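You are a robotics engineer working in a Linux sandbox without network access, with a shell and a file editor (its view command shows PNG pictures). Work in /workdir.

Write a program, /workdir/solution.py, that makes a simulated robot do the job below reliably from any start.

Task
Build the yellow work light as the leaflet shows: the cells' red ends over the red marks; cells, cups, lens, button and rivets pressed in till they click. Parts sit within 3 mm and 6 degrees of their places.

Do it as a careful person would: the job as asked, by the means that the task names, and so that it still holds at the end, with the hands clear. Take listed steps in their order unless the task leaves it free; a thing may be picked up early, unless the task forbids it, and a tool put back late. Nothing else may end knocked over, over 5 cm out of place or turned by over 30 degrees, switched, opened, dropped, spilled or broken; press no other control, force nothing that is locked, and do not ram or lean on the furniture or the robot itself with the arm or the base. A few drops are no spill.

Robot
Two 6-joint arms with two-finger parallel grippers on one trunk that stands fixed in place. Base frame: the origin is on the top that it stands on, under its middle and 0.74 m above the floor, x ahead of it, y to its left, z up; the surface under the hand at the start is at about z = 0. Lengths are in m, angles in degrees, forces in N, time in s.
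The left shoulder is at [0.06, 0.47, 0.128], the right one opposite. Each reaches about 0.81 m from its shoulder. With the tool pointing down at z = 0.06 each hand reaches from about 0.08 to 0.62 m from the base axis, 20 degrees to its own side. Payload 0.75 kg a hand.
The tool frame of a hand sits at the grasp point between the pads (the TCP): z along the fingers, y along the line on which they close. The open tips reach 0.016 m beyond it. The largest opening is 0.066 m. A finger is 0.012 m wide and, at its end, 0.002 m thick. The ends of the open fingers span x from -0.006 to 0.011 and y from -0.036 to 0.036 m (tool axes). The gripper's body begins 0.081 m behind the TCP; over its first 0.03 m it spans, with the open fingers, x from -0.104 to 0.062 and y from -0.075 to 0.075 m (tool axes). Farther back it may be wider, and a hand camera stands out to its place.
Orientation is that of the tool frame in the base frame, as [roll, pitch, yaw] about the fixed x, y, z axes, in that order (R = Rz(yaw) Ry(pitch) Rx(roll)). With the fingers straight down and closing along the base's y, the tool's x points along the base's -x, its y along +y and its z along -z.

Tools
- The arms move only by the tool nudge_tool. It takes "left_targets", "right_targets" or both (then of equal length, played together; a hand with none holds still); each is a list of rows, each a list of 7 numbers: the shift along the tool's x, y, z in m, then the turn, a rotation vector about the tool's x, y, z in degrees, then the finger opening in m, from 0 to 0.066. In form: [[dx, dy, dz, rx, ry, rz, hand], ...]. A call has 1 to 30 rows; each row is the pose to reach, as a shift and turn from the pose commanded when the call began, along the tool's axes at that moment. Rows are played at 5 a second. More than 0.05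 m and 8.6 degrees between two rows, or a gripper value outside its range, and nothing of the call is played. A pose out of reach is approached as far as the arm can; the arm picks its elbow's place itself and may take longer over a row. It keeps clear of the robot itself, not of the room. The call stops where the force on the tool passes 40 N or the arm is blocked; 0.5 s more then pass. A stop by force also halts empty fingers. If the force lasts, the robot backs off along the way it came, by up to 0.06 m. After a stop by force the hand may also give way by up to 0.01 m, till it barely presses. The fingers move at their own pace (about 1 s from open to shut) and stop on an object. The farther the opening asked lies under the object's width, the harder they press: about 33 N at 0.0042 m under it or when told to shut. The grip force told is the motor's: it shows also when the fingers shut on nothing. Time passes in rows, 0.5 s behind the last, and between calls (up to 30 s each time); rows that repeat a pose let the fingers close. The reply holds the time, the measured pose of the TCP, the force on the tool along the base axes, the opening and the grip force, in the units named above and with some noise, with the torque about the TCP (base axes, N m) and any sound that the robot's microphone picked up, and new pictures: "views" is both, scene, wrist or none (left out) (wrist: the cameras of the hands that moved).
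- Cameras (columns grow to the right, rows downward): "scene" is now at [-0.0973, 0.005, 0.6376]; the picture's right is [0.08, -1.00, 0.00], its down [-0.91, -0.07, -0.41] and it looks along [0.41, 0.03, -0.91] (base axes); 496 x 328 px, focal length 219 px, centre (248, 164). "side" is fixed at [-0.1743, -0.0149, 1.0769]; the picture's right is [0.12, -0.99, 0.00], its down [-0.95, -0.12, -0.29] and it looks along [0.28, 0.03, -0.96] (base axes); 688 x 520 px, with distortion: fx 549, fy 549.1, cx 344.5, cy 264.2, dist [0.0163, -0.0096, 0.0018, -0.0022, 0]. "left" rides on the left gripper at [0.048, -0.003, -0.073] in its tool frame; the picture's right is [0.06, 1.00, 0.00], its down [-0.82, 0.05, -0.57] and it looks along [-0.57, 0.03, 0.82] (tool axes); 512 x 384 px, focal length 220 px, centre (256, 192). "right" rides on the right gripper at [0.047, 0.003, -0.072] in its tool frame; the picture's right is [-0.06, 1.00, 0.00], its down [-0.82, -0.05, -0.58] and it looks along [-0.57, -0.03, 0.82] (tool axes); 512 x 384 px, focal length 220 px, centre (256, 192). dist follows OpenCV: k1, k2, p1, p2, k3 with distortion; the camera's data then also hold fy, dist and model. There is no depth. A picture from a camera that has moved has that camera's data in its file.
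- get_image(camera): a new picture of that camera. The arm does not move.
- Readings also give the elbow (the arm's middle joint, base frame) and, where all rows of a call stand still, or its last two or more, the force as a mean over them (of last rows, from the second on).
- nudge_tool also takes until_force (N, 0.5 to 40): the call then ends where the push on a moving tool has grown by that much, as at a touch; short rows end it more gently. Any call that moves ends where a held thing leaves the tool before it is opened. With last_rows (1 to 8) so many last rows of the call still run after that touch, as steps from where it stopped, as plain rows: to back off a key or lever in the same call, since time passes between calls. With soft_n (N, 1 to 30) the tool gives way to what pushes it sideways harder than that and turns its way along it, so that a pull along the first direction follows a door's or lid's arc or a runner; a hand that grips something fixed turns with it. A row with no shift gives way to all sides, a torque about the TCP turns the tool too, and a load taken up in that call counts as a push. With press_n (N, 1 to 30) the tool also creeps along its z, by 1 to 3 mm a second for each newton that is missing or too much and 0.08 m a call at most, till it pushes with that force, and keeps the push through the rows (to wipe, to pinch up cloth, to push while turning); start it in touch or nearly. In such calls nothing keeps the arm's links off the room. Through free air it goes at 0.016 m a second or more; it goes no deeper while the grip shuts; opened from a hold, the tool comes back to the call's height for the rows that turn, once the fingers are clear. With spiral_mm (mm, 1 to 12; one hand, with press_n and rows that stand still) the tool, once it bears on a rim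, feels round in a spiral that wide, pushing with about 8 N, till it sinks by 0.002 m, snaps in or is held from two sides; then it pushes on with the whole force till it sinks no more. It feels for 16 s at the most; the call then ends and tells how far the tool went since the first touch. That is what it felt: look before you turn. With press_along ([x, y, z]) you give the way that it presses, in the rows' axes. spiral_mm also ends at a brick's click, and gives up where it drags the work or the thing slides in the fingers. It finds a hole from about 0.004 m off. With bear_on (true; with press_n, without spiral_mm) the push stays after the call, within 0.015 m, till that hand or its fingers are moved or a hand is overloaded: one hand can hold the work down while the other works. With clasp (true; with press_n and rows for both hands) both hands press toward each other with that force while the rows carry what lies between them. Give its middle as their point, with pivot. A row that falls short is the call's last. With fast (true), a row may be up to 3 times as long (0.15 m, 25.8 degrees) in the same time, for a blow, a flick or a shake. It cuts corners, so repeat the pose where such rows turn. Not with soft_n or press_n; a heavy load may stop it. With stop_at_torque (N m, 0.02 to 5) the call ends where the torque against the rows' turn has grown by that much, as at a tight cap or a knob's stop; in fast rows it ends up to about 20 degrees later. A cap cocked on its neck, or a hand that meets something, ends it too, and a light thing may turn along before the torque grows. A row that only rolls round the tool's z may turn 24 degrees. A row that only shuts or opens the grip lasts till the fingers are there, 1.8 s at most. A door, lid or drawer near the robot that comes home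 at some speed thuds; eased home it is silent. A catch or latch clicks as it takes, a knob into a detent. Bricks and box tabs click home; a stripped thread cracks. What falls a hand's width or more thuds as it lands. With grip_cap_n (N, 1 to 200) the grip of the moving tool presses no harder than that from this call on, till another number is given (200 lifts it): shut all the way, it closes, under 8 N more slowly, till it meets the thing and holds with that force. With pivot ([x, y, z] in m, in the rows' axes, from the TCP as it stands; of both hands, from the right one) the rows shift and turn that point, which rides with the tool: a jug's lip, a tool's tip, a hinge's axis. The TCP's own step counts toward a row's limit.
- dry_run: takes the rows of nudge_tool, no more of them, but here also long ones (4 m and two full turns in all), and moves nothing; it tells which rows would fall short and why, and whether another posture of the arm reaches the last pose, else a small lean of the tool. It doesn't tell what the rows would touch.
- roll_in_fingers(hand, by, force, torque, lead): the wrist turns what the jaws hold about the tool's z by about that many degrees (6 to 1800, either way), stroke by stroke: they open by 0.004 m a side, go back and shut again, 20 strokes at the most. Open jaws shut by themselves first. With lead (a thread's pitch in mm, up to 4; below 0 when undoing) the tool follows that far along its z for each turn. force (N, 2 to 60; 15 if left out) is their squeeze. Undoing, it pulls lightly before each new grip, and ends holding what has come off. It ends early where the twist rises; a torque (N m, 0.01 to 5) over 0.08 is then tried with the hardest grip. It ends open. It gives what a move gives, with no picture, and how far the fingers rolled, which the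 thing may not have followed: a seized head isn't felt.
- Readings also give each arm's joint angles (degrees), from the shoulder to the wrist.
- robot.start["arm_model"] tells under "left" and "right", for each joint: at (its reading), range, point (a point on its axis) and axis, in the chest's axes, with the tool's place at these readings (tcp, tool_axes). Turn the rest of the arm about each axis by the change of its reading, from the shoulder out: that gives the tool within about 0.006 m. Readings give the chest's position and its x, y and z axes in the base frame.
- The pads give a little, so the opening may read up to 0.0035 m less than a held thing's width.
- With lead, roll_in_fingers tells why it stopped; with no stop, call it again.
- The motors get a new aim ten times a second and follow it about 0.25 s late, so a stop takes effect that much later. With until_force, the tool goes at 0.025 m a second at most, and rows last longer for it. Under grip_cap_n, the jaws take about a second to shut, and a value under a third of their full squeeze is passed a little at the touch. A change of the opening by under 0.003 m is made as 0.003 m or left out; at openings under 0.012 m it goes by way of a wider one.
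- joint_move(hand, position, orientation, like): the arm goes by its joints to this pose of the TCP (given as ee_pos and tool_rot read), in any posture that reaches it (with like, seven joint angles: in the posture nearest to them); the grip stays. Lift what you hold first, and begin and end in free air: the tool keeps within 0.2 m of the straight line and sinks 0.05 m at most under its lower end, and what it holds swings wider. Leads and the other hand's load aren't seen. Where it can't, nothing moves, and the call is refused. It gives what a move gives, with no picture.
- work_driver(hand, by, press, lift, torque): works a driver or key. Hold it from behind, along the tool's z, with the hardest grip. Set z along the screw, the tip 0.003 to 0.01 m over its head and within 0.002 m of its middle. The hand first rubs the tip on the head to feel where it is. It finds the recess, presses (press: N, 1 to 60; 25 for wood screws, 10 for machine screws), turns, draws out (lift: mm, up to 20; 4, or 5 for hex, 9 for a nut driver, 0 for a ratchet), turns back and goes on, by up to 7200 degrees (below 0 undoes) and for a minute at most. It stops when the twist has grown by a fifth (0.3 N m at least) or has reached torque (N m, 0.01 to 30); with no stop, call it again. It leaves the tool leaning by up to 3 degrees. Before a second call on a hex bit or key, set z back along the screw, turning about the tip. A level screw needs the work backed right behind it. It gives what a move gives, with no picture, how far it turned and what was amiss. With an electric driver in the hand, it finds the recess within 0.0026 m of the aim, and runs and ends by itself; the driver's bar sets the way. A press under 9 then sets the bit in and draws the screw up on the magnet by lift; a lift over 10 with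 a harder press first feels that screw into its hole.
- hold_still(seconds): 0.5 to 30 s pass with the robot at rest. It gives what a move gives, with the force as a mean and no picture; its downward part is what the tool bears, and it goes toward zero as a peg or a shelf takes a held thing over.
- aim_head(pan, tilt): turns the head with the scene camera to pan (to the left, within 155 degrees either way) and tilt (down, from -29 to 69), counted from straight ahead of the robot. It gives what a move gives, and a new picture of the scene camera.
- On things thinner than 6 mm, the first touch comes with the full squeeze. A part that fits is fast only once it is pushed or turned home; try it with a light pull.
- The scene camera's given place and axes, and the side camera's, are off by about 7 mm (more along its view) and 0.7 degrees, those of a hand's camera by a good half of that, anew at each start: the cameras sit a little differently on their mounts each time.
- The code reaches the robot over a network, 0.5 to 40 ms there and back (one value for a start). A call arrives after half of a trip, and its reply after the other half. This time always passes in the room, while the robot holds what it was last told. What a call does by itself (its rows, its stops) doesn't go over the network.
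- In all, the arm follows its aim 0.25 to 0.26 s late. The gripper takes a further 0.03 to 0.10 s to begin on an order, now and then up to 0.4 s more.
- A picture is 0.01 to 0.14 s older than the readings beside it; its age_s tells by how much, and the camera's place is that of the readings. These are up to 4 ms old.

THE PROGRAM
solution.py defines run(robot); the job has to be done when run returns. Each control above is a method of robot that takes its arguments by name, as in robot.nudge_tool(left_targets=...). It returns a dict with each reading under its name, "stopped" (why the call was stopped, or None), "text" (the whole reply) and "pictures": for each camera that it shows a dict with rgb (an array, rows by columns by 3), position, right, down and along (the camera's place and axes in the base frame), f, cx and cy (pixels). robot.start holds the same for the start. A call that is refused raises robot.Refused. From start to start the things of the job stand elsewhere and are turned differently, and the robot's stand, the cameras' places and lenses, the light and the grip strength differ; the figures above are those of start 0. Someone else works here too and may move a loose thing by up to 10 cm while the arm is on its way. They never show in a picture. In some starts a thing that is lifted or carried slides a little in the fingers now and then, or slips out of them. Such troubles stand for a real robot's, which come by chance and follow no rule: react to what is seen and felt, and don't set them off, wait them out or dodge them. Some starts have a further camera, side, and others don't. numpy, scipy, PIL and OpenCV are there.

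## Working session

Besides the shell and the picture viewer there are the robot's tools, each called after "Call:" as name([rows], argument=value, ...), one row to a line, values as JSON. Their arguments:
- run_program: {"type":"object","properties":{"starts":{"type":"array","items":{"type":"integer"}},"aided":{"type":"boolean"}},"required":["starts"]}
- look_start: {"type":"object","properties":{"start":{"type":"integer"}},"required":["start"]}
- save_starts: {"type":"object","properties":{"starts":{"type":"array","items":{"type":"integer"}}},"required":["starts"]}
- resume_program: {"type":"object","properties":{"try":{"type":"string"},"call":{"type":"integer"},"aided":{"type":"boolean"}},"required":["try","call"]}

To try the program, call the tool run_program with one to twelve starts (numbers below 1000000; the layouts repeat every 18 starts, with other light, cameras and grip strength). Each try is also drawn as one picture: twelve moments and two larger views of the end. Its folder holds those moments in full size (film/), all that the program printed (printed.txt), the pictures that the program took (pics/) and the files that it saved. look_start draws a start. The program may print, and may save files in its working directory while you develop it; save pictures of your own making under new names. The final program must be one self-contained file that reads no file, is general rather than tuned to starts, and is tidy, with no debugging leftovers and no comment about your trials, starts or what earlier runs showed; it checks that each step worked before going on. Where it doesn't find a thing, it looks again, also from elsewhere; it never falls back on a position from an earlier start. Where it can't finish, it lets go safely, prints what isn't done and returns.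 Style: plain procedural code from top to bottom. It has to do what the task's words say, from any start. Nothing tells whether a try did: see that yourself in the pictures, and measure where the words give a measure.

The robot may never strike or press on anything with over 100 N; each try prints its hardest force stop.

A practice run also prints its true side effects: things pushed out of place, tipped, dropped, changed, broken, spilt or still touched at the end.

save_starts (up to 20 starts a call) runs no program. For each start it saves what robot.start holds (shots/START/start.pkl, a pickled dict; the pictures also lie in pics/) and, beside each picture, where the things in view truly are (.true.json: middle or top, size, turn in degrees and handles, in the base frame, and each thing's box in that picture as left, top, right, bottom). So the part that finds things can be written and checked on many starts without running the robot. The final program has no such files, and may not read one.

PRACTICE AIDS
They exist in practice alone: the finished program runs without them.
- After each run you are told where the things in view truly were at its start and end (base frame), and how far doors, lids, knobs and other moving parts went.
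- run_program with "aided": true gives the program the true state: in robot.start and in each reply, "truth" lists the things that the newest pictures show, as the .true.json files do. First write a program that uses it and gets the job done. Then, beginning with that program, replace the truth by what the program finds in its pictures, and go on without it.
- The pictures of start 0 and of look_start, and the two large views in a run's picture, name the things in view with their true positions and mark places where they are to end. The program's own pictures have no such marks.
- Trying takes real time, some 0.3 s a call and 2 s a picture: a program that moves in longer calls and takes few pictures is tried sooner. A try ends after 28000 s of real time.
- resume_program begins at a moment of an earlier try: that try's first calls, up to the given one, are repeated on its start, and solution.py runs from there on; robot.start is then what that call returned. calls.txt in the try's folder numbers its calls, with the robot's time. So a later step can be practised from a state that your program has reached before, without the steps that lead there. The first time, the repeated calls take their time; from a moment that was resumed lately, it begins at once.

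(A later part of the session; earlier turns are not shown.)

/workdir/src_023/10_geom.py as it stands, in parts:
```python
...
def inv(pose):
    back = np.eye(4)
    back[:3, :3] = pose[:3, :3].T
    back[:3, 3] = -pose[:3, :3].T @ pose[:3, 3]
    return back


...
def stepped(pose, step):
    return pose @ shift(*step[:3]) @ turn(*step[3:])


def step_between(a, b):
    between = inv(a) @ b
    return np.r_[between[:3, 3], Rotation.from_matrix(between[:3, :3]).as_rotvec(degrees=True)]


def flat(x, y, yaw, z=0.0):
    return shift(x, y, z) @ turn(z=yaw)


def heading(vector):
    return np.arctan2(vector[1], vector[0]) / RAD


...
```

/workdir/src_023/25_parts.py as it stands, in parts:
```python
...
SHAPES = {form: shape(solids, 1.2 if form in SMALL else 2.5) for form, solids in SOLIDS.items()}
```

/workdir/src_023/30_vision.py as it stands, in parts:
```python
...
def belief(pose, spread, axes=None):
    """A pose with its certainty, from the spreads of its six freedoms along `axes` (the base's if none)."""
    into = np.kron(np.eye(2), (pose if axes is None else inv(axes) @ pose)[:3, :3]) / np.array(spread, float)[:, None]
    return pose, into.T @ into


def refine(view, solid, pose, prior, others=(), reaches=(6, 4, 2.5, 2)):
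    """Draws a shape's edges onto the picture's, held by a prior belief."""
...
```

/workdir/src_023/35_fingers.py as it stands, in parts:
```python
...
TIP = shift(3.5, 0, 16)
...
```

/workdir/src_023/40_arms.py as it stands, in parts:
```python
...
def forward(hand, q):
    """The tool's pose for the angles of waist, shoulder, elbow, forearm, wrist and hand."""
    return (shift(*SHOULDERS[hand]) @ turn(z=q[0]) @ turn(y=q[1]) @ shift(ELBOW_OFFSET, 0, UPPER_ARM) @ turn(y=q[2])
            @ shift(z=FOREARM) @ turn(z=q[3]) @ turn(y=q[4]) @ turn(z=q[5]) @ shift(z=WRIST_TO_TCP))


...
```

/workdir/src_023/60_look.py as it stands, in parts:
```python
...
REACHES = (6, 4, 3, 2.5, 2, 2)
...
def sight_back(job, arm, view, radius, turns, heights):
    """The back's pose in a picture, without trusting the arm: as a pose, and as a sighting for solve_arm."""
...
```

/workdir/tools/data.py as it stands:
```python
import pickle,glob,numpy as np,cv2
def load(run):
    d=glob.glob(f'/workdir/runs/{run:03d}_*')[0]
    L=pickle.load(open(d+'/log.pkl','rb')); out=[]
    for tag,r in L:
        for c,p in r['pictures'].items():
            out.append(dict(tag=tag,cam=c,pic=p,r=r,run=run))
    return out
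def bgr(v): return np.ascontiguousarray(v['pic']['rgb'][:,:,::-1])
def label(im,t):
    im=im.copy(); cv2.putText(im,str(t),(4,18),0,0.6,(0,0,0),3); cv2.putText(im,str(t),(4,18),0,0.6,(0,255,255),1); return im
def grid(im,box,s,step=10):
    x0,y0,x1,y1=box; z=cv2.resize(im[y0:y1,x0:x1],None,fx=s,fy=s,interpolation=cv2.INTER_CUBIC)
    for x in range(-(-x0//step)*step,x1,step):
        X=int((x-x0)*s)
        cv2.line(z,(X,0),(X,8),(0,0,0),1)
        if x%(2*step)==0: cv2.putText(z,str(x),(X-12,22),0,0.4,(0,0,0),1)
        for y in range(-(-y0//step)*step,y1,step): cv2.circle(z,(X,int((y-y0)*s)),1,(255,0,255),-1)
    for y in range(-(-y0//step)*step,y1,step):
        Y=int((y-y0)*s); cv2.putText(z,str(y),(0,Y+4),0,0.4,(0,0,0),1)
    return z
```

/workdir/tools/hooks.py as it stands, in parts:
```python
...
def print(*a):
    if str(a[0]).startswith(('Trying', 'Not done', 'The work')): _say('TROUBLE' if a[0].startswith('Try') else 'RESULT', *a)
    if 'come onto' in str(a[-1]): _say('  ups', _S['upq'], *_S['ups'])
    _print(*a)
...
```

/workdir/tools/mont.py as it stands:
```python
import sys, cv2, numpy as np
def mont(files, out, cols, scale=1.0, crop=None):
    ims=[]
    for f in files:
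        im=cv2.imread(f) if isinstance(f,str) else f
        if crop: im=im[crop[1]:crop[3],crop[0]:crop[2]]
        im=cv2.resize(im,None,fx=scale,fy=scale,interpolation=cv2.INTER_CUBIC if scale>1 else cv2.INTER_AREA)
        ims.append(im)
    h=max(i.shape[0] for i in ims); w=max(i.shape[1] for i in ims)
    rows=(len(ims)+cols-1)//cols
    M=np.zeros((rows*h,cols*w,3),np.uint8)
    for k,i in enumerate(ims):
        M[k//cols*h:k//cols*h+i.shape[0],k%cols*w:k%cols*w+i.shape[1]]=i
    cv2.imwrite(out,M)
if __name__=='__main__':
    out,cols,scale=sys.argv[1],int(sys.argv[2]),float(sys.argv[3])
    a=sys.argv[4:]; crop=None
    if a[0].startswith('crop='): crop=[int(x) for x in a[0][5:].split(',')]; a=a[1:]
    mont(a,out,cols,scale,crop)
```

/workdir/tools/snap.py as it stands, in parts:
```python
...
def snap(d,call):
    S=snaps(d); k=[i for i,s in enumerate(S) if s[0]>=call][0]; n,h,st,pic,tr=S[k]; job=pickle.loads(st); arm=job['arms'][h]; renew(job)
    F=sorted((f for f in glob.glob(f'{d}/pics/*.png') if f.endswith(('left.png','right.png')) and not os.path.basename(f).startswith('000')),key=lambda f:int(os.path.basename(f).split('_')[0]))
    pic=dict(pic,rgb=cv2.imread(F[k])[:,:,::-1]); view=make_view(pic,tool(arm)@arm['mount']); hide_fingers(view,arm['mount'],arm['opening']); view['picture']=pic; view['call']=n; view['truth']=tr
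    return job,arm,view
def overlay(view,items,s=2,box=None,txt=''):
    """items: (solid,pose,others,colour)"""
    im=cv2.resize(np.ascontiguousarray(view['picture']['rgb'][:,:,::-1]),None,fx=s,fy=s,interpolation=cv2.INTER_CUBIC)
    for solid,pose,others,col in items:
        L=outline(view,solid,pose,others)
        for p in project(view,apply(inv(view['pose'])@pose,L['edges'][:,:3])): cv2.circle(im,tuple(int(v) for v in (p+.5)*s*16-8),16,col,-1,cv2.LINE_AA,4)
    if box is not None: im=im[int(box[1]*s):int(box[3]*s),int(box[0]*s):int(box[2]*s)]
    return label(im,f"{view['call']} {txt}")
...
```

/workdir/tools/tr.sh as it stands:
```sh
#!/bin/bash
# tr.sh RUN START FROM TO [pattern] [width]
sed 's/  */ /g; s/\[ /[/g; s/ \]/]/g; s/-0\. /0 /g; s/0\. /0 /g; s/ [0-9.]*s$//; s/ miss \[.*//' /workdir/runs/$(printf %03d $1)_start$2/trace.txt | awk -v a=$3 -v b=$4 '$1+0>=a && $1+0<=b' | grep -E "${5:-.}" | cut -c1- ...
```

```bash
cd /workdir; cat tools/hooks.py
```

```text
# ===== development hooks (not part of the final program) =====
import pickle as _pk, time as _time, copy as _copy, os as _os, traceback as _tb
np.set_printoptions(precision=1, suppress=True, linewidth=220)
_S = {'calls': 0, 't': 0, 'truth': None, 'job': None, 'snaps': []}
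_OUT = []
def _say(*a):
    line = '%3d %5.0f ' % (_S['calls'], _S['t']) + ' '.join(str(x) for x in a)
    _OUT.append(line)
    with open('trace.txt', 'a') as f: f.write(line + '\n')
class _Robot:
    def __init__(self, r): self._r = r; self.start = r.start; self.Refused = r.Refused
    def __getattr__(self, n):
        def call(**k):
            r = getattr(self._r, n)(**k)
            if n != 'dry_run': _S['calls'] += 1
            _S['t'] = r.get('time', _S['t'])
            if r.get('truth'): _S['truth'] = r['truth']
            extra = [l for l in r['text'].split('\n') if not l.startswith(('time', 'left', 'right', 'chest', 'head', 'stops so', 'truth'))]
            if extra and n != 'dry_run': _say('   TEXT', ' | '.join(extra)[:260])
            _S['last'] = r
            return r
        return call
def _p(T): return np.r_[T[:3, 3], Rotation.from_matrix(T[:3, :3]).as_euler('xyz', degrees=True)]
def _state(job): return _pk.dumps({k: ({h: {a: b for a, b in arm.items() if a != 'optics'} for h, arm in v.items()} if k == 'arms' else v) for k, v in job.items() if k != 'robot'})
def _wrap(name, after=None, before=None):
    if name not in globals(): return
    f = globals()[name]
    def g(*a, **k):
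        b = before(*a, **k) if before else None
        t = _time.process_time(); r = f(*a, **k); _S['dt'] = _time.process_time() - t
        if after: after(r, b, *a, **k)
        return r
    globals()[name] = g
def _true(name):
    T = _S['truth'] or []
    T = T['things'] if isinstance(T, dict) else T
    return [t for t in T if name in t['name']]
_NAMES = {'back': 'light back', 'front': 'light front'}
def _rel():
    b = _true('light back')
    if not b: return ''
    B = flat(b[0]['centre'][0] * 1000, b[0]['centre'][1] * 1000, b[0]['yaw']); out = []
    for t in _true(''):
        c = apply(inv(B), np.array(t['centre']) * 1000)
        if abs(c[0]) < 110 and abs(c[1]) < 32 and t is not b[0]: out.append('%s%s y%d t%d' % (t['name'].split()[-1], c, wrap(t['yaw'] - b[0]['yaw']), t['tilt']))
    return 'back %s %s | ' % (b[0]['centre'], b[0]['yaw']) + '; '.join(out[-5:])
def _look(r, b, job, arm):
    _S['snaps'].append((_S['calls'], arm['hand'], _state(job), {k: v for k, v in r['picture'].items() if k != 'rgb'}, _S['truth']))
_wrap('look', _look)
_wrap('best_fit', lambda r, b, job, view, thing, radius: _say('  fit', thing['kind'], 'r%d' % radius, 's%.2f n%.0f' % (r['score'], r['count']), 'step', step_between(thing['pose'], r['pose']), 'at', _p(r['pose'] @ inv(lying(thing['kind'])))[[0, 1, 2, 5]], '%.1fs' % _S['dt']))
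_wrap('find_hold', lambda r, b, job, arm, view: _say('  hold', b is not arm['hold'], 'step', step_between(inv(b), inv(arm['hold'])) * -1, 'open %.1f' % arm['opening']), lambda job, arm, view: arm['hold'])
_wrap('track_light', lambda r, b, job, view: _say('  track', step_between(b, job['back']['pose'])), lambda job, view: job['back']['pose'])
_wrap('solve_arm', lambda r, b, arm, s, *a: _say('  solve', arm['hand'], len(s), 'misfit %.2f' % r[1], 'off', arm['offsets'], 'mount', step_between(arm['first mount'], arm['mount']), 'back', _p(r[0])[[0, 1, 5]], '%.1fs' % _S['dt']))
_wrap('sight_back', lambda r, b, *a: r[0] is None and _say('  sight_back failed'))
_wrap('sight_seat', lambda r, b, job, arm, goal, seat: _say('  sight', step_between(goal, tool(arm))[:2].round(), 'doubt %.2f' % doubt_at(seat, job['back']['certainty']), 'foreseen %.2f' % doubt_at(seat, foresee(job, arm, tool(arm)))))
def _plan(r, b, job, thing, pose, targets, *a):
    r = r or {'cost': np.inf}
    if pose is thing['pose']: _say(' plan', thing['kind'], 'cost %.1f' % r['cost'], *((r['arm']['hand'], 'open', r['opening'], 'tool', _p(pose @ r['grasp']), '->', _p(r['target'] @ r['grasp'])) if 'arm' in r else ()), '%.1fs' % _S['dt'])
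_wrap('plan', _plan)
_wrap('choose_site', lambda r, b, job: _say(' site', _p(r[0])[[0, 1, 5]], [(round(g), t['kind'], t['sure']) for g, t in r[1]]))
_wrap('take_stock', lambda r, b, job, view: _say(' stock', 'leaf', _p(job['leaflet'])[[0, 1, 5]], ' '.join('%s(%.0f,%.0f)' % (t['kind'], *footing(t)[:2, 3]) for t in job['things']), '%.1fs' % _S['dt']))
def _miss(arm, goal, point=TIP[:3, 3]): return np.r_[apply(tool(arm), point) - apply(goal, point), goal[:3, :3] @ step_between(goal, tool(arm))[3:]]
_wrap('align', lambda r, b, job, arm, goal, point, tol: _say('  align', _S['calls'] - b[0], 'from', b[1], 'to', _miss(arm, goal, point), 'trim', np.round(arm['bias'] * 100).astype(int)), lambda job, arm, goal, point, tol: (_S['calls'], _miss(arm, goal, point)))
def _run_up(r, b, job, arm, goal):
    _S['ups'] = (_S.get('ups', []) + [str(_miss(arm, goal)) + str(np.round(joints_for(arm, goal) - arm['joints'], 2))])[-6:]
    _S['upq'] = joints_for(arm, goal)
_wrap('run_up', _run_up)
def _sink_before(job, arm, goal): _S['sink'] = (goal, [])
def _sink_after(r, b, job, arm, goal): _say('  sink', ' '.join(_S['sink'][1]), 'miss', _miss(arm, goal)); _S['sink'] = None
_wrap('sink', _sink_after, _sink_before)
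_wrap('play', lambda r, b, job, arm, *a, **k: _S.get('sink') and _S['sink'][1].append('%.1f,%.1f,%.1f/%.0f' % (*_miss(arm, _S['sink'][0])[:3], arm['force'][2])))
_wrap('reset_aim', lambda r, b, job, arm: _say('  reset', arm['hand'], np.round((arm['aim'] - arm['joints']) * 100).astype(int)))
_wrap('set_grip', lambda r, b, job, arm, o: o == 0 and _say('  grip %.1f' % arm['opening'], _S['last'][arm['hand'] + '_grasp_force']))
def _press_before(job, arm, *a): _S['sink'] = (tool(arm), [])
def _press_after(r, b, job, arm, *a): _say('  press', ' '.join(_S['sink'][1])); _S['sink'] = None
_wrap('press', _press_after, _press_before)
_wrap('add_to_light', lambda r, b, job, thing, seat: _say('DONE', thing['kind'], 'by hand', _p(inv(job['back']['pose']) @ thing['pose'])[:3] - seat[:3, 3], _rel()))
_wrap('feel', lambda r, b, job, arm: _say('  feel moved', _miss(arm, b), 'F', arm['force']), lambda job, arm: tool(arm))
_print = print
def print(*a):
    if str(a[0]).startswith(('Trying', 'Not done', 'The work')): _say('TROUBLE' if a[0].startswith('Try') else 'RESULT', *a)
    if 'come onto' in str(a[-1]): _say('  ups', _S['upq'], *_S['ups'])
    _print(*a)
_wrap('tamp', None, lambda job, thing: _say(' tamp', _rel()))
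_wrap('held_level', lambda r, b, *a: _say('  level', r))
_wrap('correct_depth', lambda r, b, arm, early: early > 0 and _say('  depth %.1f' % early))
_wrap('inspect', lambda r, b, job, arm, thing: _say(' inspect', thing['kind'], r))
def _checkpoint(job, kind, seat):
    n = [i for i, s in enumerate(STEPS) if s[1] is seat][0]; _S['job'] = job
    _say('STEP', n, kind)
    _pk.dump((n, _S['calls'], _state(job)), open('ck_%03d.pkl' % _S['calls'], 'wb'))
    if n >= _STOP: raise SystemExit
_wrap('fit_part', None, _checkpoint)
_run = run
def run(robot):
    R = _Robot(robot)
    try:
        if _RESUME:
            n, _S['calls'], st = _pk.load(open(_RESUME, 'rb')); job = _pk.loads(st); job['robot'] = R
            job.setdefault('clicks', 0); job.setdefault('light lost', False); take_readings(job, robot.start)
            for arm in job['arms'].values(): arm['adrift'] = True
            build(job, STEPS[n:]); persist(job, 3, clear_hands)
        else:
            _run(R)
    except SystemExit:
        pass
    except Exception:
        _say('CRASH', _tb.format_exc()[-900:]); print(_OUT[-1])
    finally:
        _say('END', 'cpu %.0f' % _time.process_time()); print(_OUT[-1])
        _pk.dump(_S['snaps'], open('snaps.pkl', 'wb'))
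```

```bash
cd /workdir; mkdir -p exp; cat > exp/sights.py <<'EOF'
import sys,re
sys.argv=sys.argv[:1]+sys.argv[1:]
__name__='x'
exec(open('/workdir/tools/snap.py').read())
out=[]
part=int(sys.argv[1])
for d in sorted(glob.glob('/workdir/runs/02[123]_*'))[part::2]:
    L=[l.split() for l in open(d+'/trace.txt') if ' solve ' in l]
    cur=None
    for l in L:
        call,hand,n=int(l[0]),l[3],int(l[4])
        job,arm,view=snap(d,call)
        assert view['call']==call
        if n==1:
            cur=dict(d=d,hand=hand,S=[],mount=arm['first mount'],sure=job['back']['sure'],before=job['back']['pose']); out.append(cur)
            turns=[f+y for f in (0,180) for y in (-8,-4,0,4,8)]
            pose,s=sight_back(job,arm,view,66,turns,(-12,0,12))
        else: pose,s=sight_back(job,arm,view,30,(-3,0,3),(0,))
        T=view['truth']; T=T['things'] if isinstance(T,dict) else T
        b=[t for t in T if 'light back' in t['name']]
        cur['S'].append(dict(call=call,s=s,aim=arm['aim'],truth=b[0] if b else None,pose=pose))
    print(d,flush=True)
pickle.dump(out,open(f'/workdir/exp/sights{part}.pkl','wb'))
EOF
(OMP_NUM_THREADS=1 python3 exp/sights.py 0 > /dev/null & OMP_NUM_THREADS=1 python3 exp/sights.py 1 | tail -1; wait); ls -la exp/sights*
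```

```text
/workdir/runs/023_start98
-rw-r--r-- 1 agent agent   1053 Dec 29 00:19 exp/sights.py
-rw-r--r-- 1 agent agent 285910 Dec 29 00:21 exp/sights0.pkl
-rw-r--r-- 1 agent agent 270894 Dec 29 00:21 exp/sights1.pkl
```

```bash
cd /workdir; grep -nE "STEP|TROUBLE|DONE" runs/023_start98/trace.txt | head -30 | cut -c1-260
```

```text
43: 96   195 STEP 0 cell
60:129   256 DONE cell by hand [ 0.5  0.2 -0.2] back [0.249, -0.043, 0.022] 14.0 | cell[-58.9  -0.8  13. ] y0 t2
61:129   256 STEP 1 cell
82:163   312 DONE cell by hand [ 0.   0.8 -0.2] back [0.25, -0.043, 0.022] 14.0 | cell[13.6  0.7 13. ] y0 t0; cell[-58.9  -0.8  13. ] y0 t2
83:163   312 STEP 2 switch
111:203   396 DONE switch by hand [-0.3  2.3 -1.2] back [0.246, -0.038, 0.022] 18.0 | board[53.1  1.7 27. ] y7 t56; cell[14.6 -0.5 13. ] y0 t2; cell[-58.8   0.2  13. ] y0 t2
112:203   396 STEP 3 strip
176:298   601 TROUBLE Trying again: the strip does not go in
180:308   616 STEP 3 strip
240:405   829 TROUBLE Trying again: the strip does not go in
244:415   843 STEP 3 strip
309:511  1057 TROUBLE Trying again: stopped in row 4 (right hand): the held thing left the tool; the commanded pose is now the measured one
310:514  1061 STEP 3 strip
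329:543  1114 TROUBLE Trying again: the strip's seat is not in sight
333:554  1131 STEP 3 strip
395:651  1355 TROUBLE Trying again: the strip does not go in
399:661  1370 STEP 3 strip
460:757  1585 TROUBLE Trying again: the strip does not go in
464:767  1600 STEP 3 strip
495:813  1701 STEP 3 strip
557:911  1923 TROUBLE Trying again: the strip does not go in
561:922  1940 STEP 3 strip
587:965  2037 STEP 3 strip
649:1067  2266 TROUBLE Trying again: the strip does not go in
653:1077  2282 STEP 3 strip
718:1180  2516 TROUBLE Trying again: the strip does not go in
722:1192  2536 STEP 3 strip
797:1299  2766 TROUBLE Trying again: the strip does not go in
801:1311  2788 STEP 3 strip
862:1402  2993 TROUBLE Trying again: the strip does not go in
```

```bash
cd /workdir; tools/tr.sh 23 98 163 215 . 330; H=384 python3 tools/snap.py 23 98 1.5 185 192 200 203
```

```text
163 312 track [0.2 -0.1 0.5 0 0 -0.]
163 312 DONE cell by hand [0 0.8 -0.2] back [0.25, -0.043, 0.022] 14.0 | cell[13.6 0.7 13.] y0 t0; cell[-58.9 -0.8 13.] y0 t2
163 312 STEP 2 switch
166 322 fit switch r28 s0.91 n137 step [6. 2.2 -0.4 -0.1 0 172.] at [425.5 -136.9 -0.4 172.]
166 322 fit lens r28 s0.88 n108 step [3.5 -3.2 0.5 -0.3 0.2 -0.5] at [494.7 -110.8 0.5 95.5]
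166 322 fit cup r28 s0.87 n23 step [-1.8 19.4 -0.2 0.1 0 -0.] at [473.5 14.4 0.2 0.]
166 322 inspect switch True
166 322 plan switch cost 2.4 right open 27 tool [429. -137.4 24.6 -180 0 172.] -> [313.9 -28.4 46.9 179.9 -0.1 -166.3]
169 329 fit switch r9 s0.94 n127 step [-0.8 0 -0.6 0 0.1 0.1] at [426.3 -137.1 -0.9 172.1]
169 329 align 0 from [-0.5 0.6 -0.1 0.1 0.1 -0.1] to [-0.5 0.6 -0.1 0.1 0.1 -0.1] trim [-3 -8 7 5 5 -4]
173 335 sink -1.4,-0.4,16.6/5 -0.5,0.1,10.8/4 -1.2,-0.3,5.1/4 -1.5,-1.0,-0.3/5
174 336 grip 14.8 33.8
176 338 hold True step [-0.1 0 0.1 -0.1 -0.1 0.1] open 14.8
178 341 fit back r10 s0.49 n57 step [-5.2 11. -0.5 -0.1 0 1.4] at [230.9 -37.3 -0.2 15.1]
178 341 sight [-15. -0.] doubt 1.59 foreseen 0.35
181 347 hold True step [-0.1 0 0 -0.1 -0.1 0.1] open 14.8
181 347 track [-0.3 -0.3 -0.4 0 0 -0.]
182 349 align 1 from [0 -1.7 -3.7 -0.4 0 -0.3] to [-0.2 0.3 -0.5 0 0 0.2] trim [0 -17 -33 10 19 -7]
184 352 sink -0.1,0.8,6.9/7 0.6,1.7,6.6/14
187 355 reset right [3 -36 9 -1 -15 2]
189 357 fit back r10 s0.90 n100 step [7.4 0.4 0.2 0 -0.1 0.1] at [237.7 -35.3 -0.4 15.1]
189 357 sight [-14. -1.] doubt 0.40 foreseen 0.39
192 363 hold True step [0 0 0.1 0 -0.2 -0.1] open 14.8
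192 363 track [0.1 -0.2 -0.5 0 0 -0.]
195 370 align 3 from [-0.9 0.6 -2. -0.3 -0.1 0.1] to [0.4 0.3 -0.1 -0.1 0.1 -0.3] trim [-5 -13 -20 3 12 -20]
197 373 sink 0.8,1.2,5.8/9 0.9,1.1,5.7/14
198 390 TEXT the right tool went since the first touch: [-0.002, 0.0009, -0.005]
198 390 feel moved [-1.9 1. -4.9 -0.2 -0.4 -0.1] F [0.3 -1.3 9.8]
203 396 track [0 0 0 0 0 0.]
203 396 fit switch r6 s0.08 n9 step [-2.7 5.3 0.5 -0.4 -0.1 0.9] at [312.4 -18.4 20.3 -163.9]
203 396 DONE switch by hand [-0.3 2.3 -1.2] back [0.246, -0.038, 0.022] 18.0 | board[53.1 1.7 27.] y7 t56; cell[14.6 -0.5 13.] y0 t2; cell[-58.8 0.2 13.] y0 t2
203 396 STEP 3 strip
205 397 reset right [3 -32 6 -8 -9 3]
207 403 fit strip r28 s0.87 n332 step [-9.2 -4. 0.7 0.4 0.1 179.4] at [315.4 -473.7 0.7 -6.6]
207 403 inspect strip True
207 403 plan strip cost 1.2 right open 59 tool [318.8 -474.1 18.7 180 0.2 173.4] -> [224.8 -39. 35.8 179.9 0 -164.9]
210 410 fit strip r9 s0.90 n224 step [-0.2 -0.3 -0.1 0 -0.1 -0.1] at [315.2 -474. 0.5 -6.7]
210 410 align 0 from [0.7 0.4 -0.5 0 0.1 0.2] to [0.7 0.4 -0.5 0 0.1 0.2] trim [-3 -8 -1 4 16 1]
214 416 sink 0.4,0.4,15.7/5 -0.1,0.8,9.3/6 0.6,0.9,3.2/5 -0.0,1.2,-0.5/5
215 417 grip 47.3 32.5
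```

View /workdir/v/a.png

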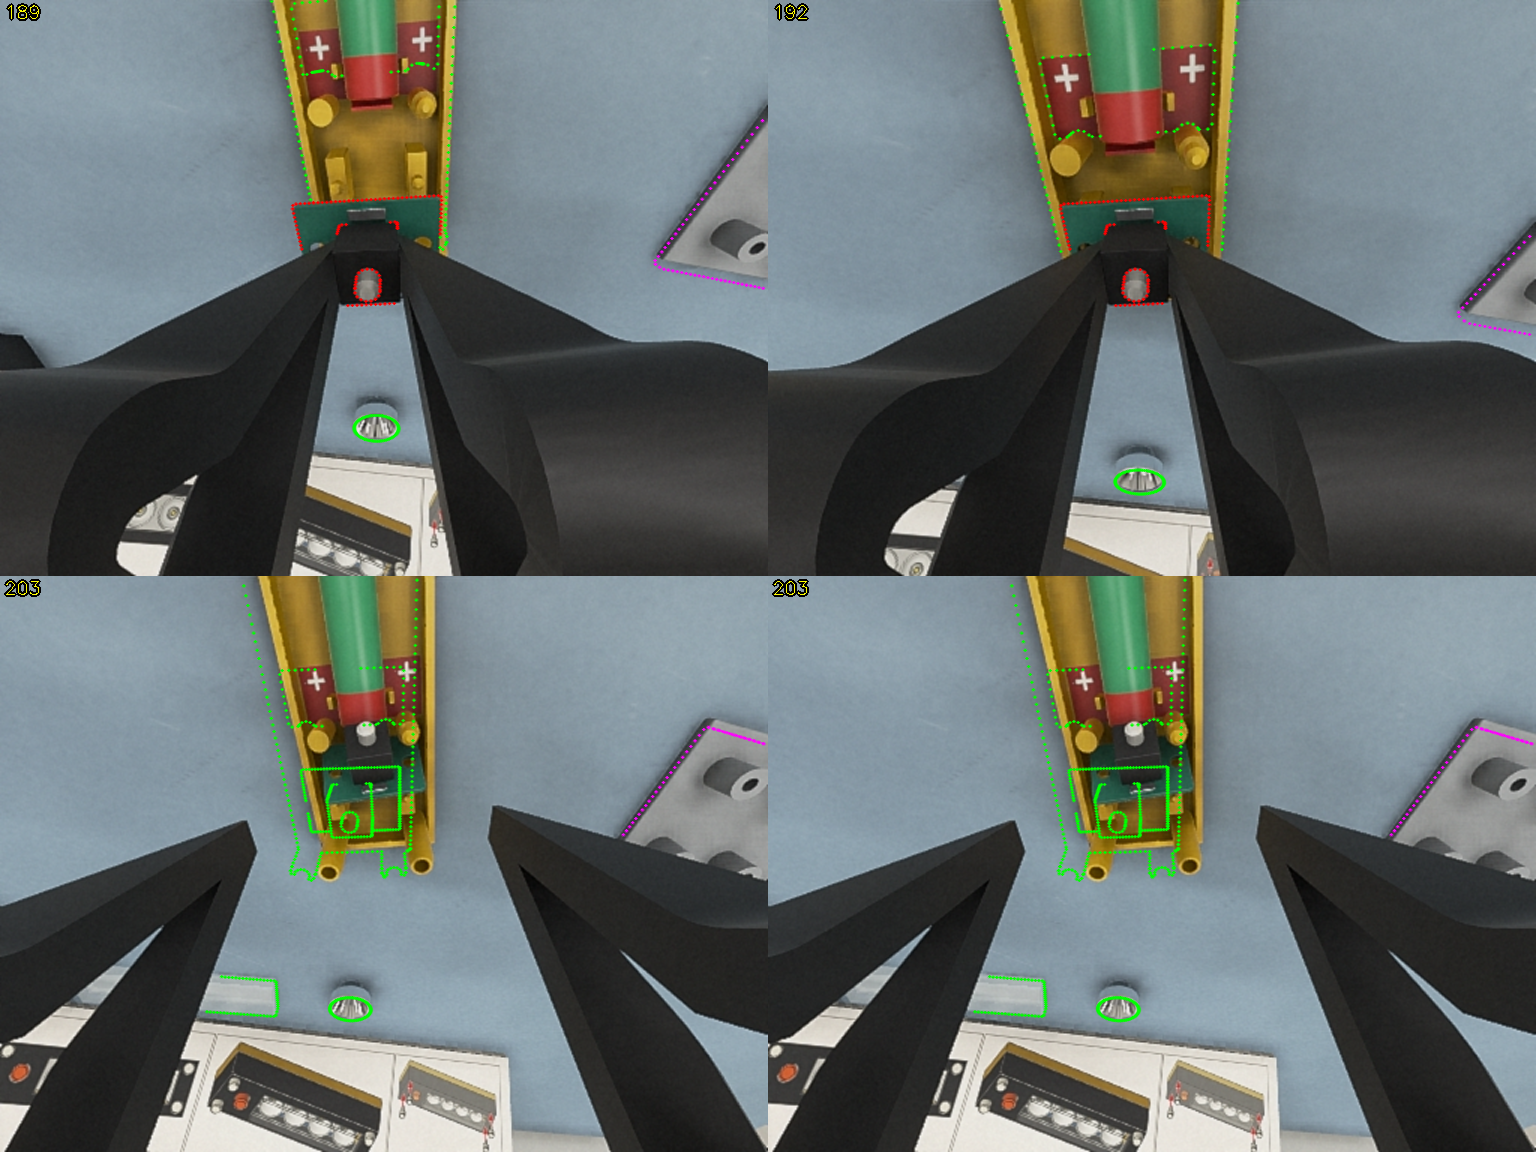

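```bash
cd /workdir; cat > exp/cal.py <<'EOF'
import sys
__name__='x'
exec(open('/workdir/tools/snap.py').read())
D=pickle.load(open('exp/sights0.pkl','rb'))+pickle.load(open('exp/sights1.pkl','rb'))
D.sort(key=lambda c:c['d'])
def solve(c,extra=None,nx=0,sx=(),known=None,robust=True):
    S=[s for s in c['S'] if s['s'] is not None]; hand=c['hand']
    k=S[0]['pose'] if known is None else known
    place=np.r_[k[:2,3],heading(k[:,0])]; spread=100 if known is None else .6
    spreads=np.r_[spread,spread,spread/3,1,1.5,1.5,3,3,3,.2,.2,.4,.5,.5,.3,sx]
    def parts(x):
        eye=stepped(TIP,x[9:15])@inv(TIP)@c['mount']; back=flat(*(place+x[:3])); R=[]
        for s in S:
            q,seen,w=s['s']
            T=forward(hand,q+x[3:9]) if extra is None else extra(hand,q,x[3:9],x[15:],s)
            R.append((step_between(seen,inv(T@eye)@back),w))
        return R,back
    f=lambda x:np.concatenate([w@r for r,w in parts(x)[0]]+[x/spreads])
    x=least_squares(f,np.zeros(15+nx),method='lm').x
    if robust: x=least_squares(f,x,loss='soft_l1',f_scale=2,x_scale='jac',max_nfev=15).x
    R,back=parts(x)
    return x,back,np.sqrt(np.mean(f(x)**2)),R,S
if sys.argv[1:]==['list']:
  seen=set()
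  for c in D:
    if (c['d'],c['hand']) in seen: continue
    seen.add((c['d'],c['hand']))
    x,back,m,R,S=solve(c)
    t=[s['truth'] for s in S if s['truth']][0]
    if m>2:
        print(c['d'][-11:],c['hand'],'misfit %.2f'%m,'off',x[3:9],'back err',back[:2,3]-np.array(t['centre'][:2])*1000,'at',back[:3,3].round(),round(heading(back[:,0])))
        for s,(r,w) in zip(S,R): print('    ',s['call'],s['s'][0].round(),'r',r.round(1),'|w| %.1f'%np.linalg.norm(w@r))
EOF
OMP_NUM_THREADS=1 python3 exp/cal.py list
```

```text
021_start63 right misfit 2.73 off [-0.   -0.05  0.05  1.85 -1.66  2.94] back err [1.29 2.24] at [187. -87.   0.] -84
     10 [69. 11. 93.  0. 77. 69.] r [-0.1  0.1 -0.   0.1 -0.  -0. ] |w| 1.1
     13 [  74.   -2.  117.   -5.   55. -164.] r [ 0.1  0.1 -0.5 -0.2  0.  -0. ] |w| 2.1
     15 [  74.   33.   67.   -0.  103. -111.] r [-0.2  0.   0.1 -0.1 -0.  -0. ] |w| 1.4
     17 [ 58.  18.  91.  19.  78. -43.] r [ 0.9  2.8  6.9  3.8 -2.8  0.6] |w| 20.2
     19 [ 86.  16.  94. -24.  75.  32.] r [-0.2 -0.1  0.3 -0.  -0.  -0. ] |w| 1.4
     21 [ 68.  -5. 122.  -2.  44.  64.] r [-0.  -0.1 -0.1 -0.1  0.1  0. ] |w| 1.9
     23 [ 75.  29.  72.  -8. 102. 162.] r [ 0.2 -0.3 -0.4 -0.3 -0.  -0. ] |w| 1.9
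022_start73 left misfit 3.03 off [ 0.01 -0.26  0.55 -3.23 -2.38  1.7 ] back err [-0.42 -4.6 ] at [169.  54.   0.] -91
     57 [-73.  15.  87.  -0.  78. -74.] r [ 0.2  0.1 -0.1 -0.2 -0.   0. ] |w| 2.1
     59 [ -72.    2.  111.   -1.   57. -161.] r [-0.2  0.  -0.9 -0.1  0.6  0. ] |w| 4.1
     61 [ -74.   38.   57.    6.  107. -106.] r [-0.3 -0.3 -0.5 -0.   0.3  0.1] |w| 3.1
     63 [-89.  21.  86.  25.  79. -37.] r [-0.1 -0.1  0.1  0.1 -0.1  0. ] |w| 1.7
     65 [-62.  21.  86. -18.  79.  34.] r [-1.2  1.9  4.8  2.6  1.  -0.1] |w| 16.1
     67 [-77.  -1. 117.   1.  45.  71.] r [ 0.3 -0.3 -0.5  0.1 -0.1 -0. ] |w| 2.8
     69 [-73.  34.  64.  -2. 105. 166.] r [ 0.9  1.9  4.7  2.6 -1.6  0.5] |w| 14.8
022_start80 right misfit 2.23 off [-0.02 -0.21  0.02  3.48  1.23 -0.65] back err [-11.36   8.  ] at [325. -73.   0.] -103
     10 [52. 30. 63. -0. 87. 52.] r [ 0.6  0.2  0.1 -0.1  0.1 -0. ] |w| 3.2
     13 [  52.   48.   39.    5.  112. -156.] r [ 0.   0.  -0.1 -0.2  0.1  0. ] |w| 1.7
     15 [  58.   22.   82.   -4.   76. -151.] r [ 0.1 -0.  -0.1  0.4  0.1  0.1] |w| 1.9
     17 [  53.    8.  105.   10.   47. -102.] r [-0.1 -0.3 -0.2 -0.1  0.1  0. ] |w| 2.1
     19 [57. 31. 67. -4. 81. -3.] r [ 0.1 -0.2 -0.5 -0.3  0.3 -0. ] |w| 2.6
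     22 [ 65.  12. 100. -24.  56. 135.] r [-0.2 -0.   0.  -0.  -0.1 -0.1] |w| 1.3
     24 [ 49.  45.  45.   7. 108. 143.] r [-1.5  1.9  4.6  2.4  1.6 -0.3] |w| 15.9
022_start81 right misfit 2.48 off [-0.01 -0.02 -0.02  1.91 -1.57  2.78] back err [1.1  2.45] at [187. -87.   0.] -83
     10 [70.  9. 95.  0. 76. 70.] r [-0.  -0.5 -0.1 -1.1  0.2  0.1] |w| 8.3
     13 [  76.   -3.  117.   -7.   55. -162.] r [ 0.2 -0.1 -0.5 -0.2 -0.1  0. ] |w| 2.6
     15 [  74.   32.   68.   -1.  103. -107.] r [ 0.  -0.1 -0.  -0.  -0.  -0.1] |w| 1.4
     17 [ 59.  17.  92.  19.  78. -42.] r [ 0.8  1.8  4.   2.6 -1.5  0.2] |w| 16.1
     19 [ 87.  15.  94. -24.  75.  33.] r [-0.3  0.2  0.2  0.   0.2  0.1] |w| 2.4
     21 [ 70.  -6. 122.  -3.  44.  66.] r [-0.  -0.   0.1  0.1  0.1 -0. ] |w| 1.3
     23 [ 76.  29.  73.  -7. 102. 163.] r [ 0.  -0.  -0.1 -0.4  0.  -0.1] |w| 1.9
023_start73 left misfit 3.30 off [ 0.01 -0.23  0.51 -3.22 -2.29  1.48] back err [-1.12 -4.3 ] at [169.  55.   0.] -91
     58 [-73.  15.  87.   0.  78. -73.] r [ 0. -0.  0. -0. -0.  0.] |w| 0.5
     60 [ -72.    3.  110.   -1.   57. -161.] r [-0.1  0.  -0.6 -0.1  0.4  0.1] |w| 2.9
     62 [ -74.   39.   57.    6.  107. -106.] r [-0.2 -0.2 -0.5 -0.   0.1  0.1] |w| 2.4
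     64 [-89.  21.  86.  25.  79. -37.] r [-0.2 -0.1 -0.2  0.2 -0.1  0. ] |w| 1.6
     66 [-62.  21.  87. -18.  79.  34.] r [-0.2  2.1  4.4  3.2  1.6 -0.2] |w| 16.8
     68 [-77.  -1. 117.   1.  45.  71.] r [ 0.4 -0.4 -0.5  0.1 -0.3 -0. ] |w| 3.4
     70 [-73.  34.  64.  -2. 106. 166.] r [ 0.9  1.9  5.5  3.1 -0.5  0.3] |w| 17.5
023_start85 left misfit 2.41 off [ 0.    0.16 -0.14 -0.9  -0.23 -4.11] back err [-0.66 -1.28] at [141. 128.   0.] -107
     10 [-74.   2. 104.   0.  74. -44.] r [-0.   0.1 -0.2  0.3  0.1 -0. ] |w| 2.7
     12 [ -93.   -5.  121.   25.   64. -162.] r [-0.1  0.  -0.2  0.1  0.1  0.1] |w| 1.3
     14 [ -68.   19.   90.   -5.   92. -124.] r [ 1.5  2.3  5.3  2.6 -1.8  0.4] |w| 17.4
     16 [-64. -10. 127. -16.  47. -20.] r [ 0.  -0.3  0.1 -0.  -0.  -0. ] |w| 1.7
     18 [-79.  18.  89.   3.  85.  15.] r [-0.1  0.  -0.2 -0.1  0.1 -0. ] |w| 1.1
     21 [-90.  13.  98.  14.  86. 153.] r [-0.2  0.  -0.8  0.6  0.3 -0.1] |w| 3.1
     23 [-60.  -6. 122. -23.  63. 164.] r [ 0.   0.   0.2  0.  -0.1 -0. ] |w| 1.2
023_start88 left misfit 2.42 off [-0.01  0.36  0.21  2.    0.02 -0.2 ] back err [3.11 3.58] at [289.  72.   0.] 158
     10 [-62.  22.  76.  -0.  82.  58.] r [ 0.4 -0.2  0.1 -1.1 -0.  -0. ] |w| 9.5
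     13 [ -69.    8.  104.   19.   58. -138.] r [-0.  -0.2 -0.3  0.6  0.1  0.4] |w| 8.4
     15 [ -56.   45.   44.   -4.  111. -114.] r [-0.1  0.1  0.2 -0.2  0.1 -0. ] |w| 2.5
     17 [-54.   5. 109.  -9.  46. -47.] r [ 0.2 -1.3  2.3 -1.4 -0.4 -0. ] |w| 10.6
     19 [-60.  25.  75.  -2.  79.   1.] r [ 0.1  0.5 -1.   0.9  0.5  0. ] |w| 6.4
     21 [-57.   4. 110. -14.  46. 100.] r [-0.3  0.2 -0.1 -0.3  0.2  0. ] |w| 2.7
     23 [-55.  40.  52. -11. 107. 154.] r [-0.   0.1 -0.1 -0.2  0.1 -0. ] |w| 1.1
023_start91 left misfit 3.80 off [ 0.01 -0.13  0.4  -3.03 -2.33  2.21] back err [-0.37 -5.23] at [169.  54.   0.] -91
     55 [-73.  15.  87.   0.  78. -73.] r [ 0.2 -0.3 -0.1 -0.1  0.1  0.1] |w| 1.9
     57 [ -72.    3.  110.   -1.   58. -161.] r [-0.4 -0.2 -0.8 -0.3  0.6  0. ] |w| 4.2
     59 [ -74.   38.   57.    6.  107. -106.] r [-0.3  0.  -0.2  0.2  0.3  0. ] |w| 3.1
     62 [-89.  11. 100.  26.  64. -12.] r [-0.  -0.2 -0.9 -0.4 -0.5 -0.1] |w| 4.2
     64 [-62.  21.  87. -18.  78.  34.] r [-1.2  2.1  7.3  3.   0.8 -0.1] |w| 21.1
     66 [-68.   1. 115. -15.  52. 119.] r [ 0.4  0.2  0.   1.2  0.  -0.1] |w| 11.5
     68 [-73.  34.  63.  -2. 106. 165.] r [ 0.5  0.9  4.5  2.2 -1.3  0.5] |w| 14.0
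```

```bash
cd /workdir; cat > exp/cal2.py <<'EOF'
import sys; sys.argv=['x']
exec(open('/workdir/exp/cal.py').read())
ims=[]; seen=set()
for c in D:
    if (c['d'],c['hand']) in seen: continue
    seen.add((c['d'],c['hand']))
    x,back,m,R,S=solve(c)
    for s,(r,w) in zip(S,R):
        if np.linalg.norm(w@r)>8:
            job,arm,view=snap(c['d'],s['call'])
            wrong=s['pose']; right=stepped(wrong,r); sh=SHAPES['back']
            f=[refine(view,sh,p,belief(p,(30,30,30,10,10,10)),reaches=re) for p,re in((wrong,(2,2)),(right,(3,2.5,2,2)),(right,REACHES))]
            print(c['d'][-11:],s['call'],r.round(1),' '.join('s%.2f n%.0f %s'%(a['score'],a['count'],step_between(right,a['pose']).round(1)[2:5]) for a in f))
            if len(ims)<4 and r[2]>4: ims.append(overlay(view,[(sh,wrong,(),(0,0,255)),(sh,right,(),(0,255,0))],2,(56,40,456,300)))
mont(ims,'/workdir/v/a.png',2)
EOF
OMP_NUM_THREADS=1 python3 exp/cal2.py
```

```text
021_start63 17 [ 0.9  2.8  6.9  3.8 -2.8  0.6] s0.75 n210 [-6.7 -3.9  2.8] s0.58 n162 [-0.6 -0.5  0.2] s0.75 n210 [-6.7 -3.8  2.8]
021_start63 36 [ 0.2  0.7 -2.   2.1 -0.6  0.1] s0.92 n388 [ 2.1 -2.2  0.5] s0.89 n214 [ 1.2 -0.4  0.4] s0.89 n214 [ 1.2 -0.4  0.4]
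021_start64 10 [-0.  -0.7  0.1 -1.2 -0.  -0. ] s0.90 n392 [-0.1  1.2  0. ] s0.90 n392 [-0.1  1.2  0. ] s0.90 n392 [-0.1  1.2 -0. ]
021_start64 80 [ 0.2  0.6  2.   1.3 -0.5 -0. ] s0.89 n374 [-2.  -1.3  0.5] s0.89 n375 [-1.9 -1.2  0.5] s0.89 n374 [-1.9 -1.2  0.5]
021_start68 17 [-0.  -0.5 -1.2 -1.5  0.4  0.1] s0.95 n387 [ 1.2  1.6 -0.4] s0.93 n221 [ 0.7  0.7 -0.3] s0.93 n222 [ 0.8  0.7 -0.3]
021_start68 54 [-0.   1.   0.2  1.4 -0.  -0. ] s0.87 n394 [-0.1 -1.4  0.1] s0.87 n394 [-0.2 -1.4  0. ] s0.87 n395 [-0.2 -1.4  0. ]
021_start90 56 [ 0.3  0.8  2.5  1.7 -1.   0.1] s0.85 n377 [-2.5 -1.8  1. ] s0.85 n378 [-2.3 -1.6  1. ] s0.85 n377 [-2.4 -1.7  1. ]
022_start73 65 [-1.2  1.9  4.8  2.6  1.  -0.1] s0.78 n238 [-4.7 -2.6 -0.8] s0.80 n240 [-4.7 -2.6 -0.9] s0.81 n240 [-4.6 -2.6 -1.1]
022_start73 69 [ 0.9  1.9  4.7  2.6 -1.6  0.5] s0.81 n210 [-4.6 -2.7  1.6] s0.81 n210 [-4.6 -2.6  1.6] s0.81 n210 [-4.6 -2.7  1.5]
022_start74 10 [ 0.2  0.9  0.3  1.2  0.  -0.1] s0.89 n407 [-0.2 -1.1 -0. ] s0.89 n408 [-0.2 -1.1 -0. ] s0.89 n404 [-0.2 -1.2 -0. ]
022_start74 79 [-0.1 -1.1  0.6 -1.5 -0.   0. ] s0.82 n361 [-0.5  1.5 -0. ] s0.82 n361 [-0.6  1.6  0. ] s0.83 n362 [-0.6  1.5  0. ]
022_start75 15 [-0.8  0.3  2.7  0.9  0.9 -0.1] s0.87 n238 [-2.7 -0.9 -0.9] s0.87 n237 [-2.7 -0.9 -0.9] s0.87 n236 [-2.7 -0.9 -0.9]
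022_start80 24 [-1.5  1.9  4.6  2.4  1.6 -0.3] s0.81 n231 [-4.6 -2.2 -1.2] s0.65 n186 [-0.5 -0.2 -0.3] s0.81 n238 [-4.5 -2.4 -1.6]
022_start81 10 [-0.  -0.5 -0.1 -1.1  0.2  0.1] s0.90 n384 [ 0.1  1.1 -0.2] s0.89 n383 [ 0.1  1.1 -0.2] s0.89 n383 [ 0.1  1.1 -0.2]
022_start81 17 [ 0.8  1.8  4.   2.6 -1.5  0.2] s0.86 n279 [-3.9 -2.6  1.5] s0.85 n272 [-3.9 -2.6  1.5] s0.85 n274 [-3.9 -2.6  1.5]
022_start82 22 [-0.9 -1.2  2.5 -1.   0.9  0.2] s0.83 n216 [-2.5  1.2 -0.9] s0.83 n216 [-2.5  1.2 -0.9] s0.83 n215 [-2.5  1.2 -0.9]
023_start73 66 [-0.2  2.1  4.4  3.2  1.6 -0.2] s0.80 n246 [-4.3 -3.3 -1.5] s0.79 n246 [-4.4 -2.9 -1.1] s0.80 n247 [-4.2 -3.1 -1.6]
023_start73 70 [ 0.9  1.9  5.5  3.1 -0.5  0.3] s0.79 n203 [-5.4 -3.2  0.4] s0.80 n206 [-5.3 -3.   1. ] s0.79 n204 [-5.4 -3.1  0.6]
023_start85 14 [ 1.5  2.3  5.3  2.6 -1.8  0.4] s0.82 n240 [-5.2 -2.6  1.8] s0.81 n238 [-5.2 -3.   1.7] s0.82 n241 [-5.2 -2.6  1.8]
023_start88 10 [ 0.4 -0.2  0.1 -1.1 -0.  -0. ] s0.94 n513 [-0.1  1.1  0. ] s0.94 n513 [-0.1  1.1  0. ] s0.94 n513 [-0.1  1.1  0. ]
023_start88 13 [-0.  -0.2 -0.3  0.6  0.1  0.4] s0.81 n391 [ 0.3 -0.6 -0.1] s0.81 n392 [ 0.3 -0.6 -0.1] s0.81 n392 [ 0.3 -0.6 -0.1]
023_start88 17 [ 0.2 -1.3  2.3 -1.4 -0.4 -0. ] s0.93 n314 [-2.3  1.4  0.4] s0.93 n313 [-2.3  1.4  0.4] s0.93 n312 [-2.3  1.4  0.4]
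023_start88 81 [-0.2 -0.6  0.2 -1.  -0.  -0.1] s0.88 n378 [-0.2  1.  -0. ] s0.88 n378 [-0.2  1.   0. ] s0.88 n379 [-0.2  1.  -0. ]
023_start91 17 [ 1.   1.2  3.   1.9 -1.2  0.2] s0.90 n294 [-2.9 -1.9  1.2] s0.90 n289 [-3.  -1.8  1.2] s0.90 n289 [-3.  -1.8  1.2]
023_start91 64 [-1.2  2.1  7.3  3.   0.8 -0.1] s0.72 n219 [-7.2 -3.1 -0.4] s0.72 n221 [-7.2 -3.  -0.6] s0.72 n220 [-7.2 -3.  -0.6]
023_start91 66 [ 0.4  0.2  0.   1.2  0.  -0.1] s0.73 n357 [-0.  -1.2 -0. ] s0.74 n359 [-0.  -1.2 -0. ] s0.74 n359 [-0.  -1.2 -0. ]
023_start91 68 [ 0.5  0.9  4.5  2.2 -1.3  0.5] s0.83 n217 [-4.5 -2.3  1.3] s0.83 n216 [-4.5 -2.2  1.4] s0.83 n216 [-4.5 -2.2  1.4]
023_start94 10 [ 0.  -0.5  0.3 -1.1 -0.3 -0.1] s0.89 n418 [-0.3  1.1  0.3] s0.89 n417 [-0.3  1.1  0.3] s0.89 n418 [-0.3  1.1  0.3]
023_start98 96 [-0.3 -0.4 -1.7 -1.   0.4 -0.1] s0.94 n394 [ 1.7  0.9 -0.4] s0.94 n376 [ 1.7  0.9 -0.4] s0.94 n375 [ 1.7  0.9 -0.4]
```

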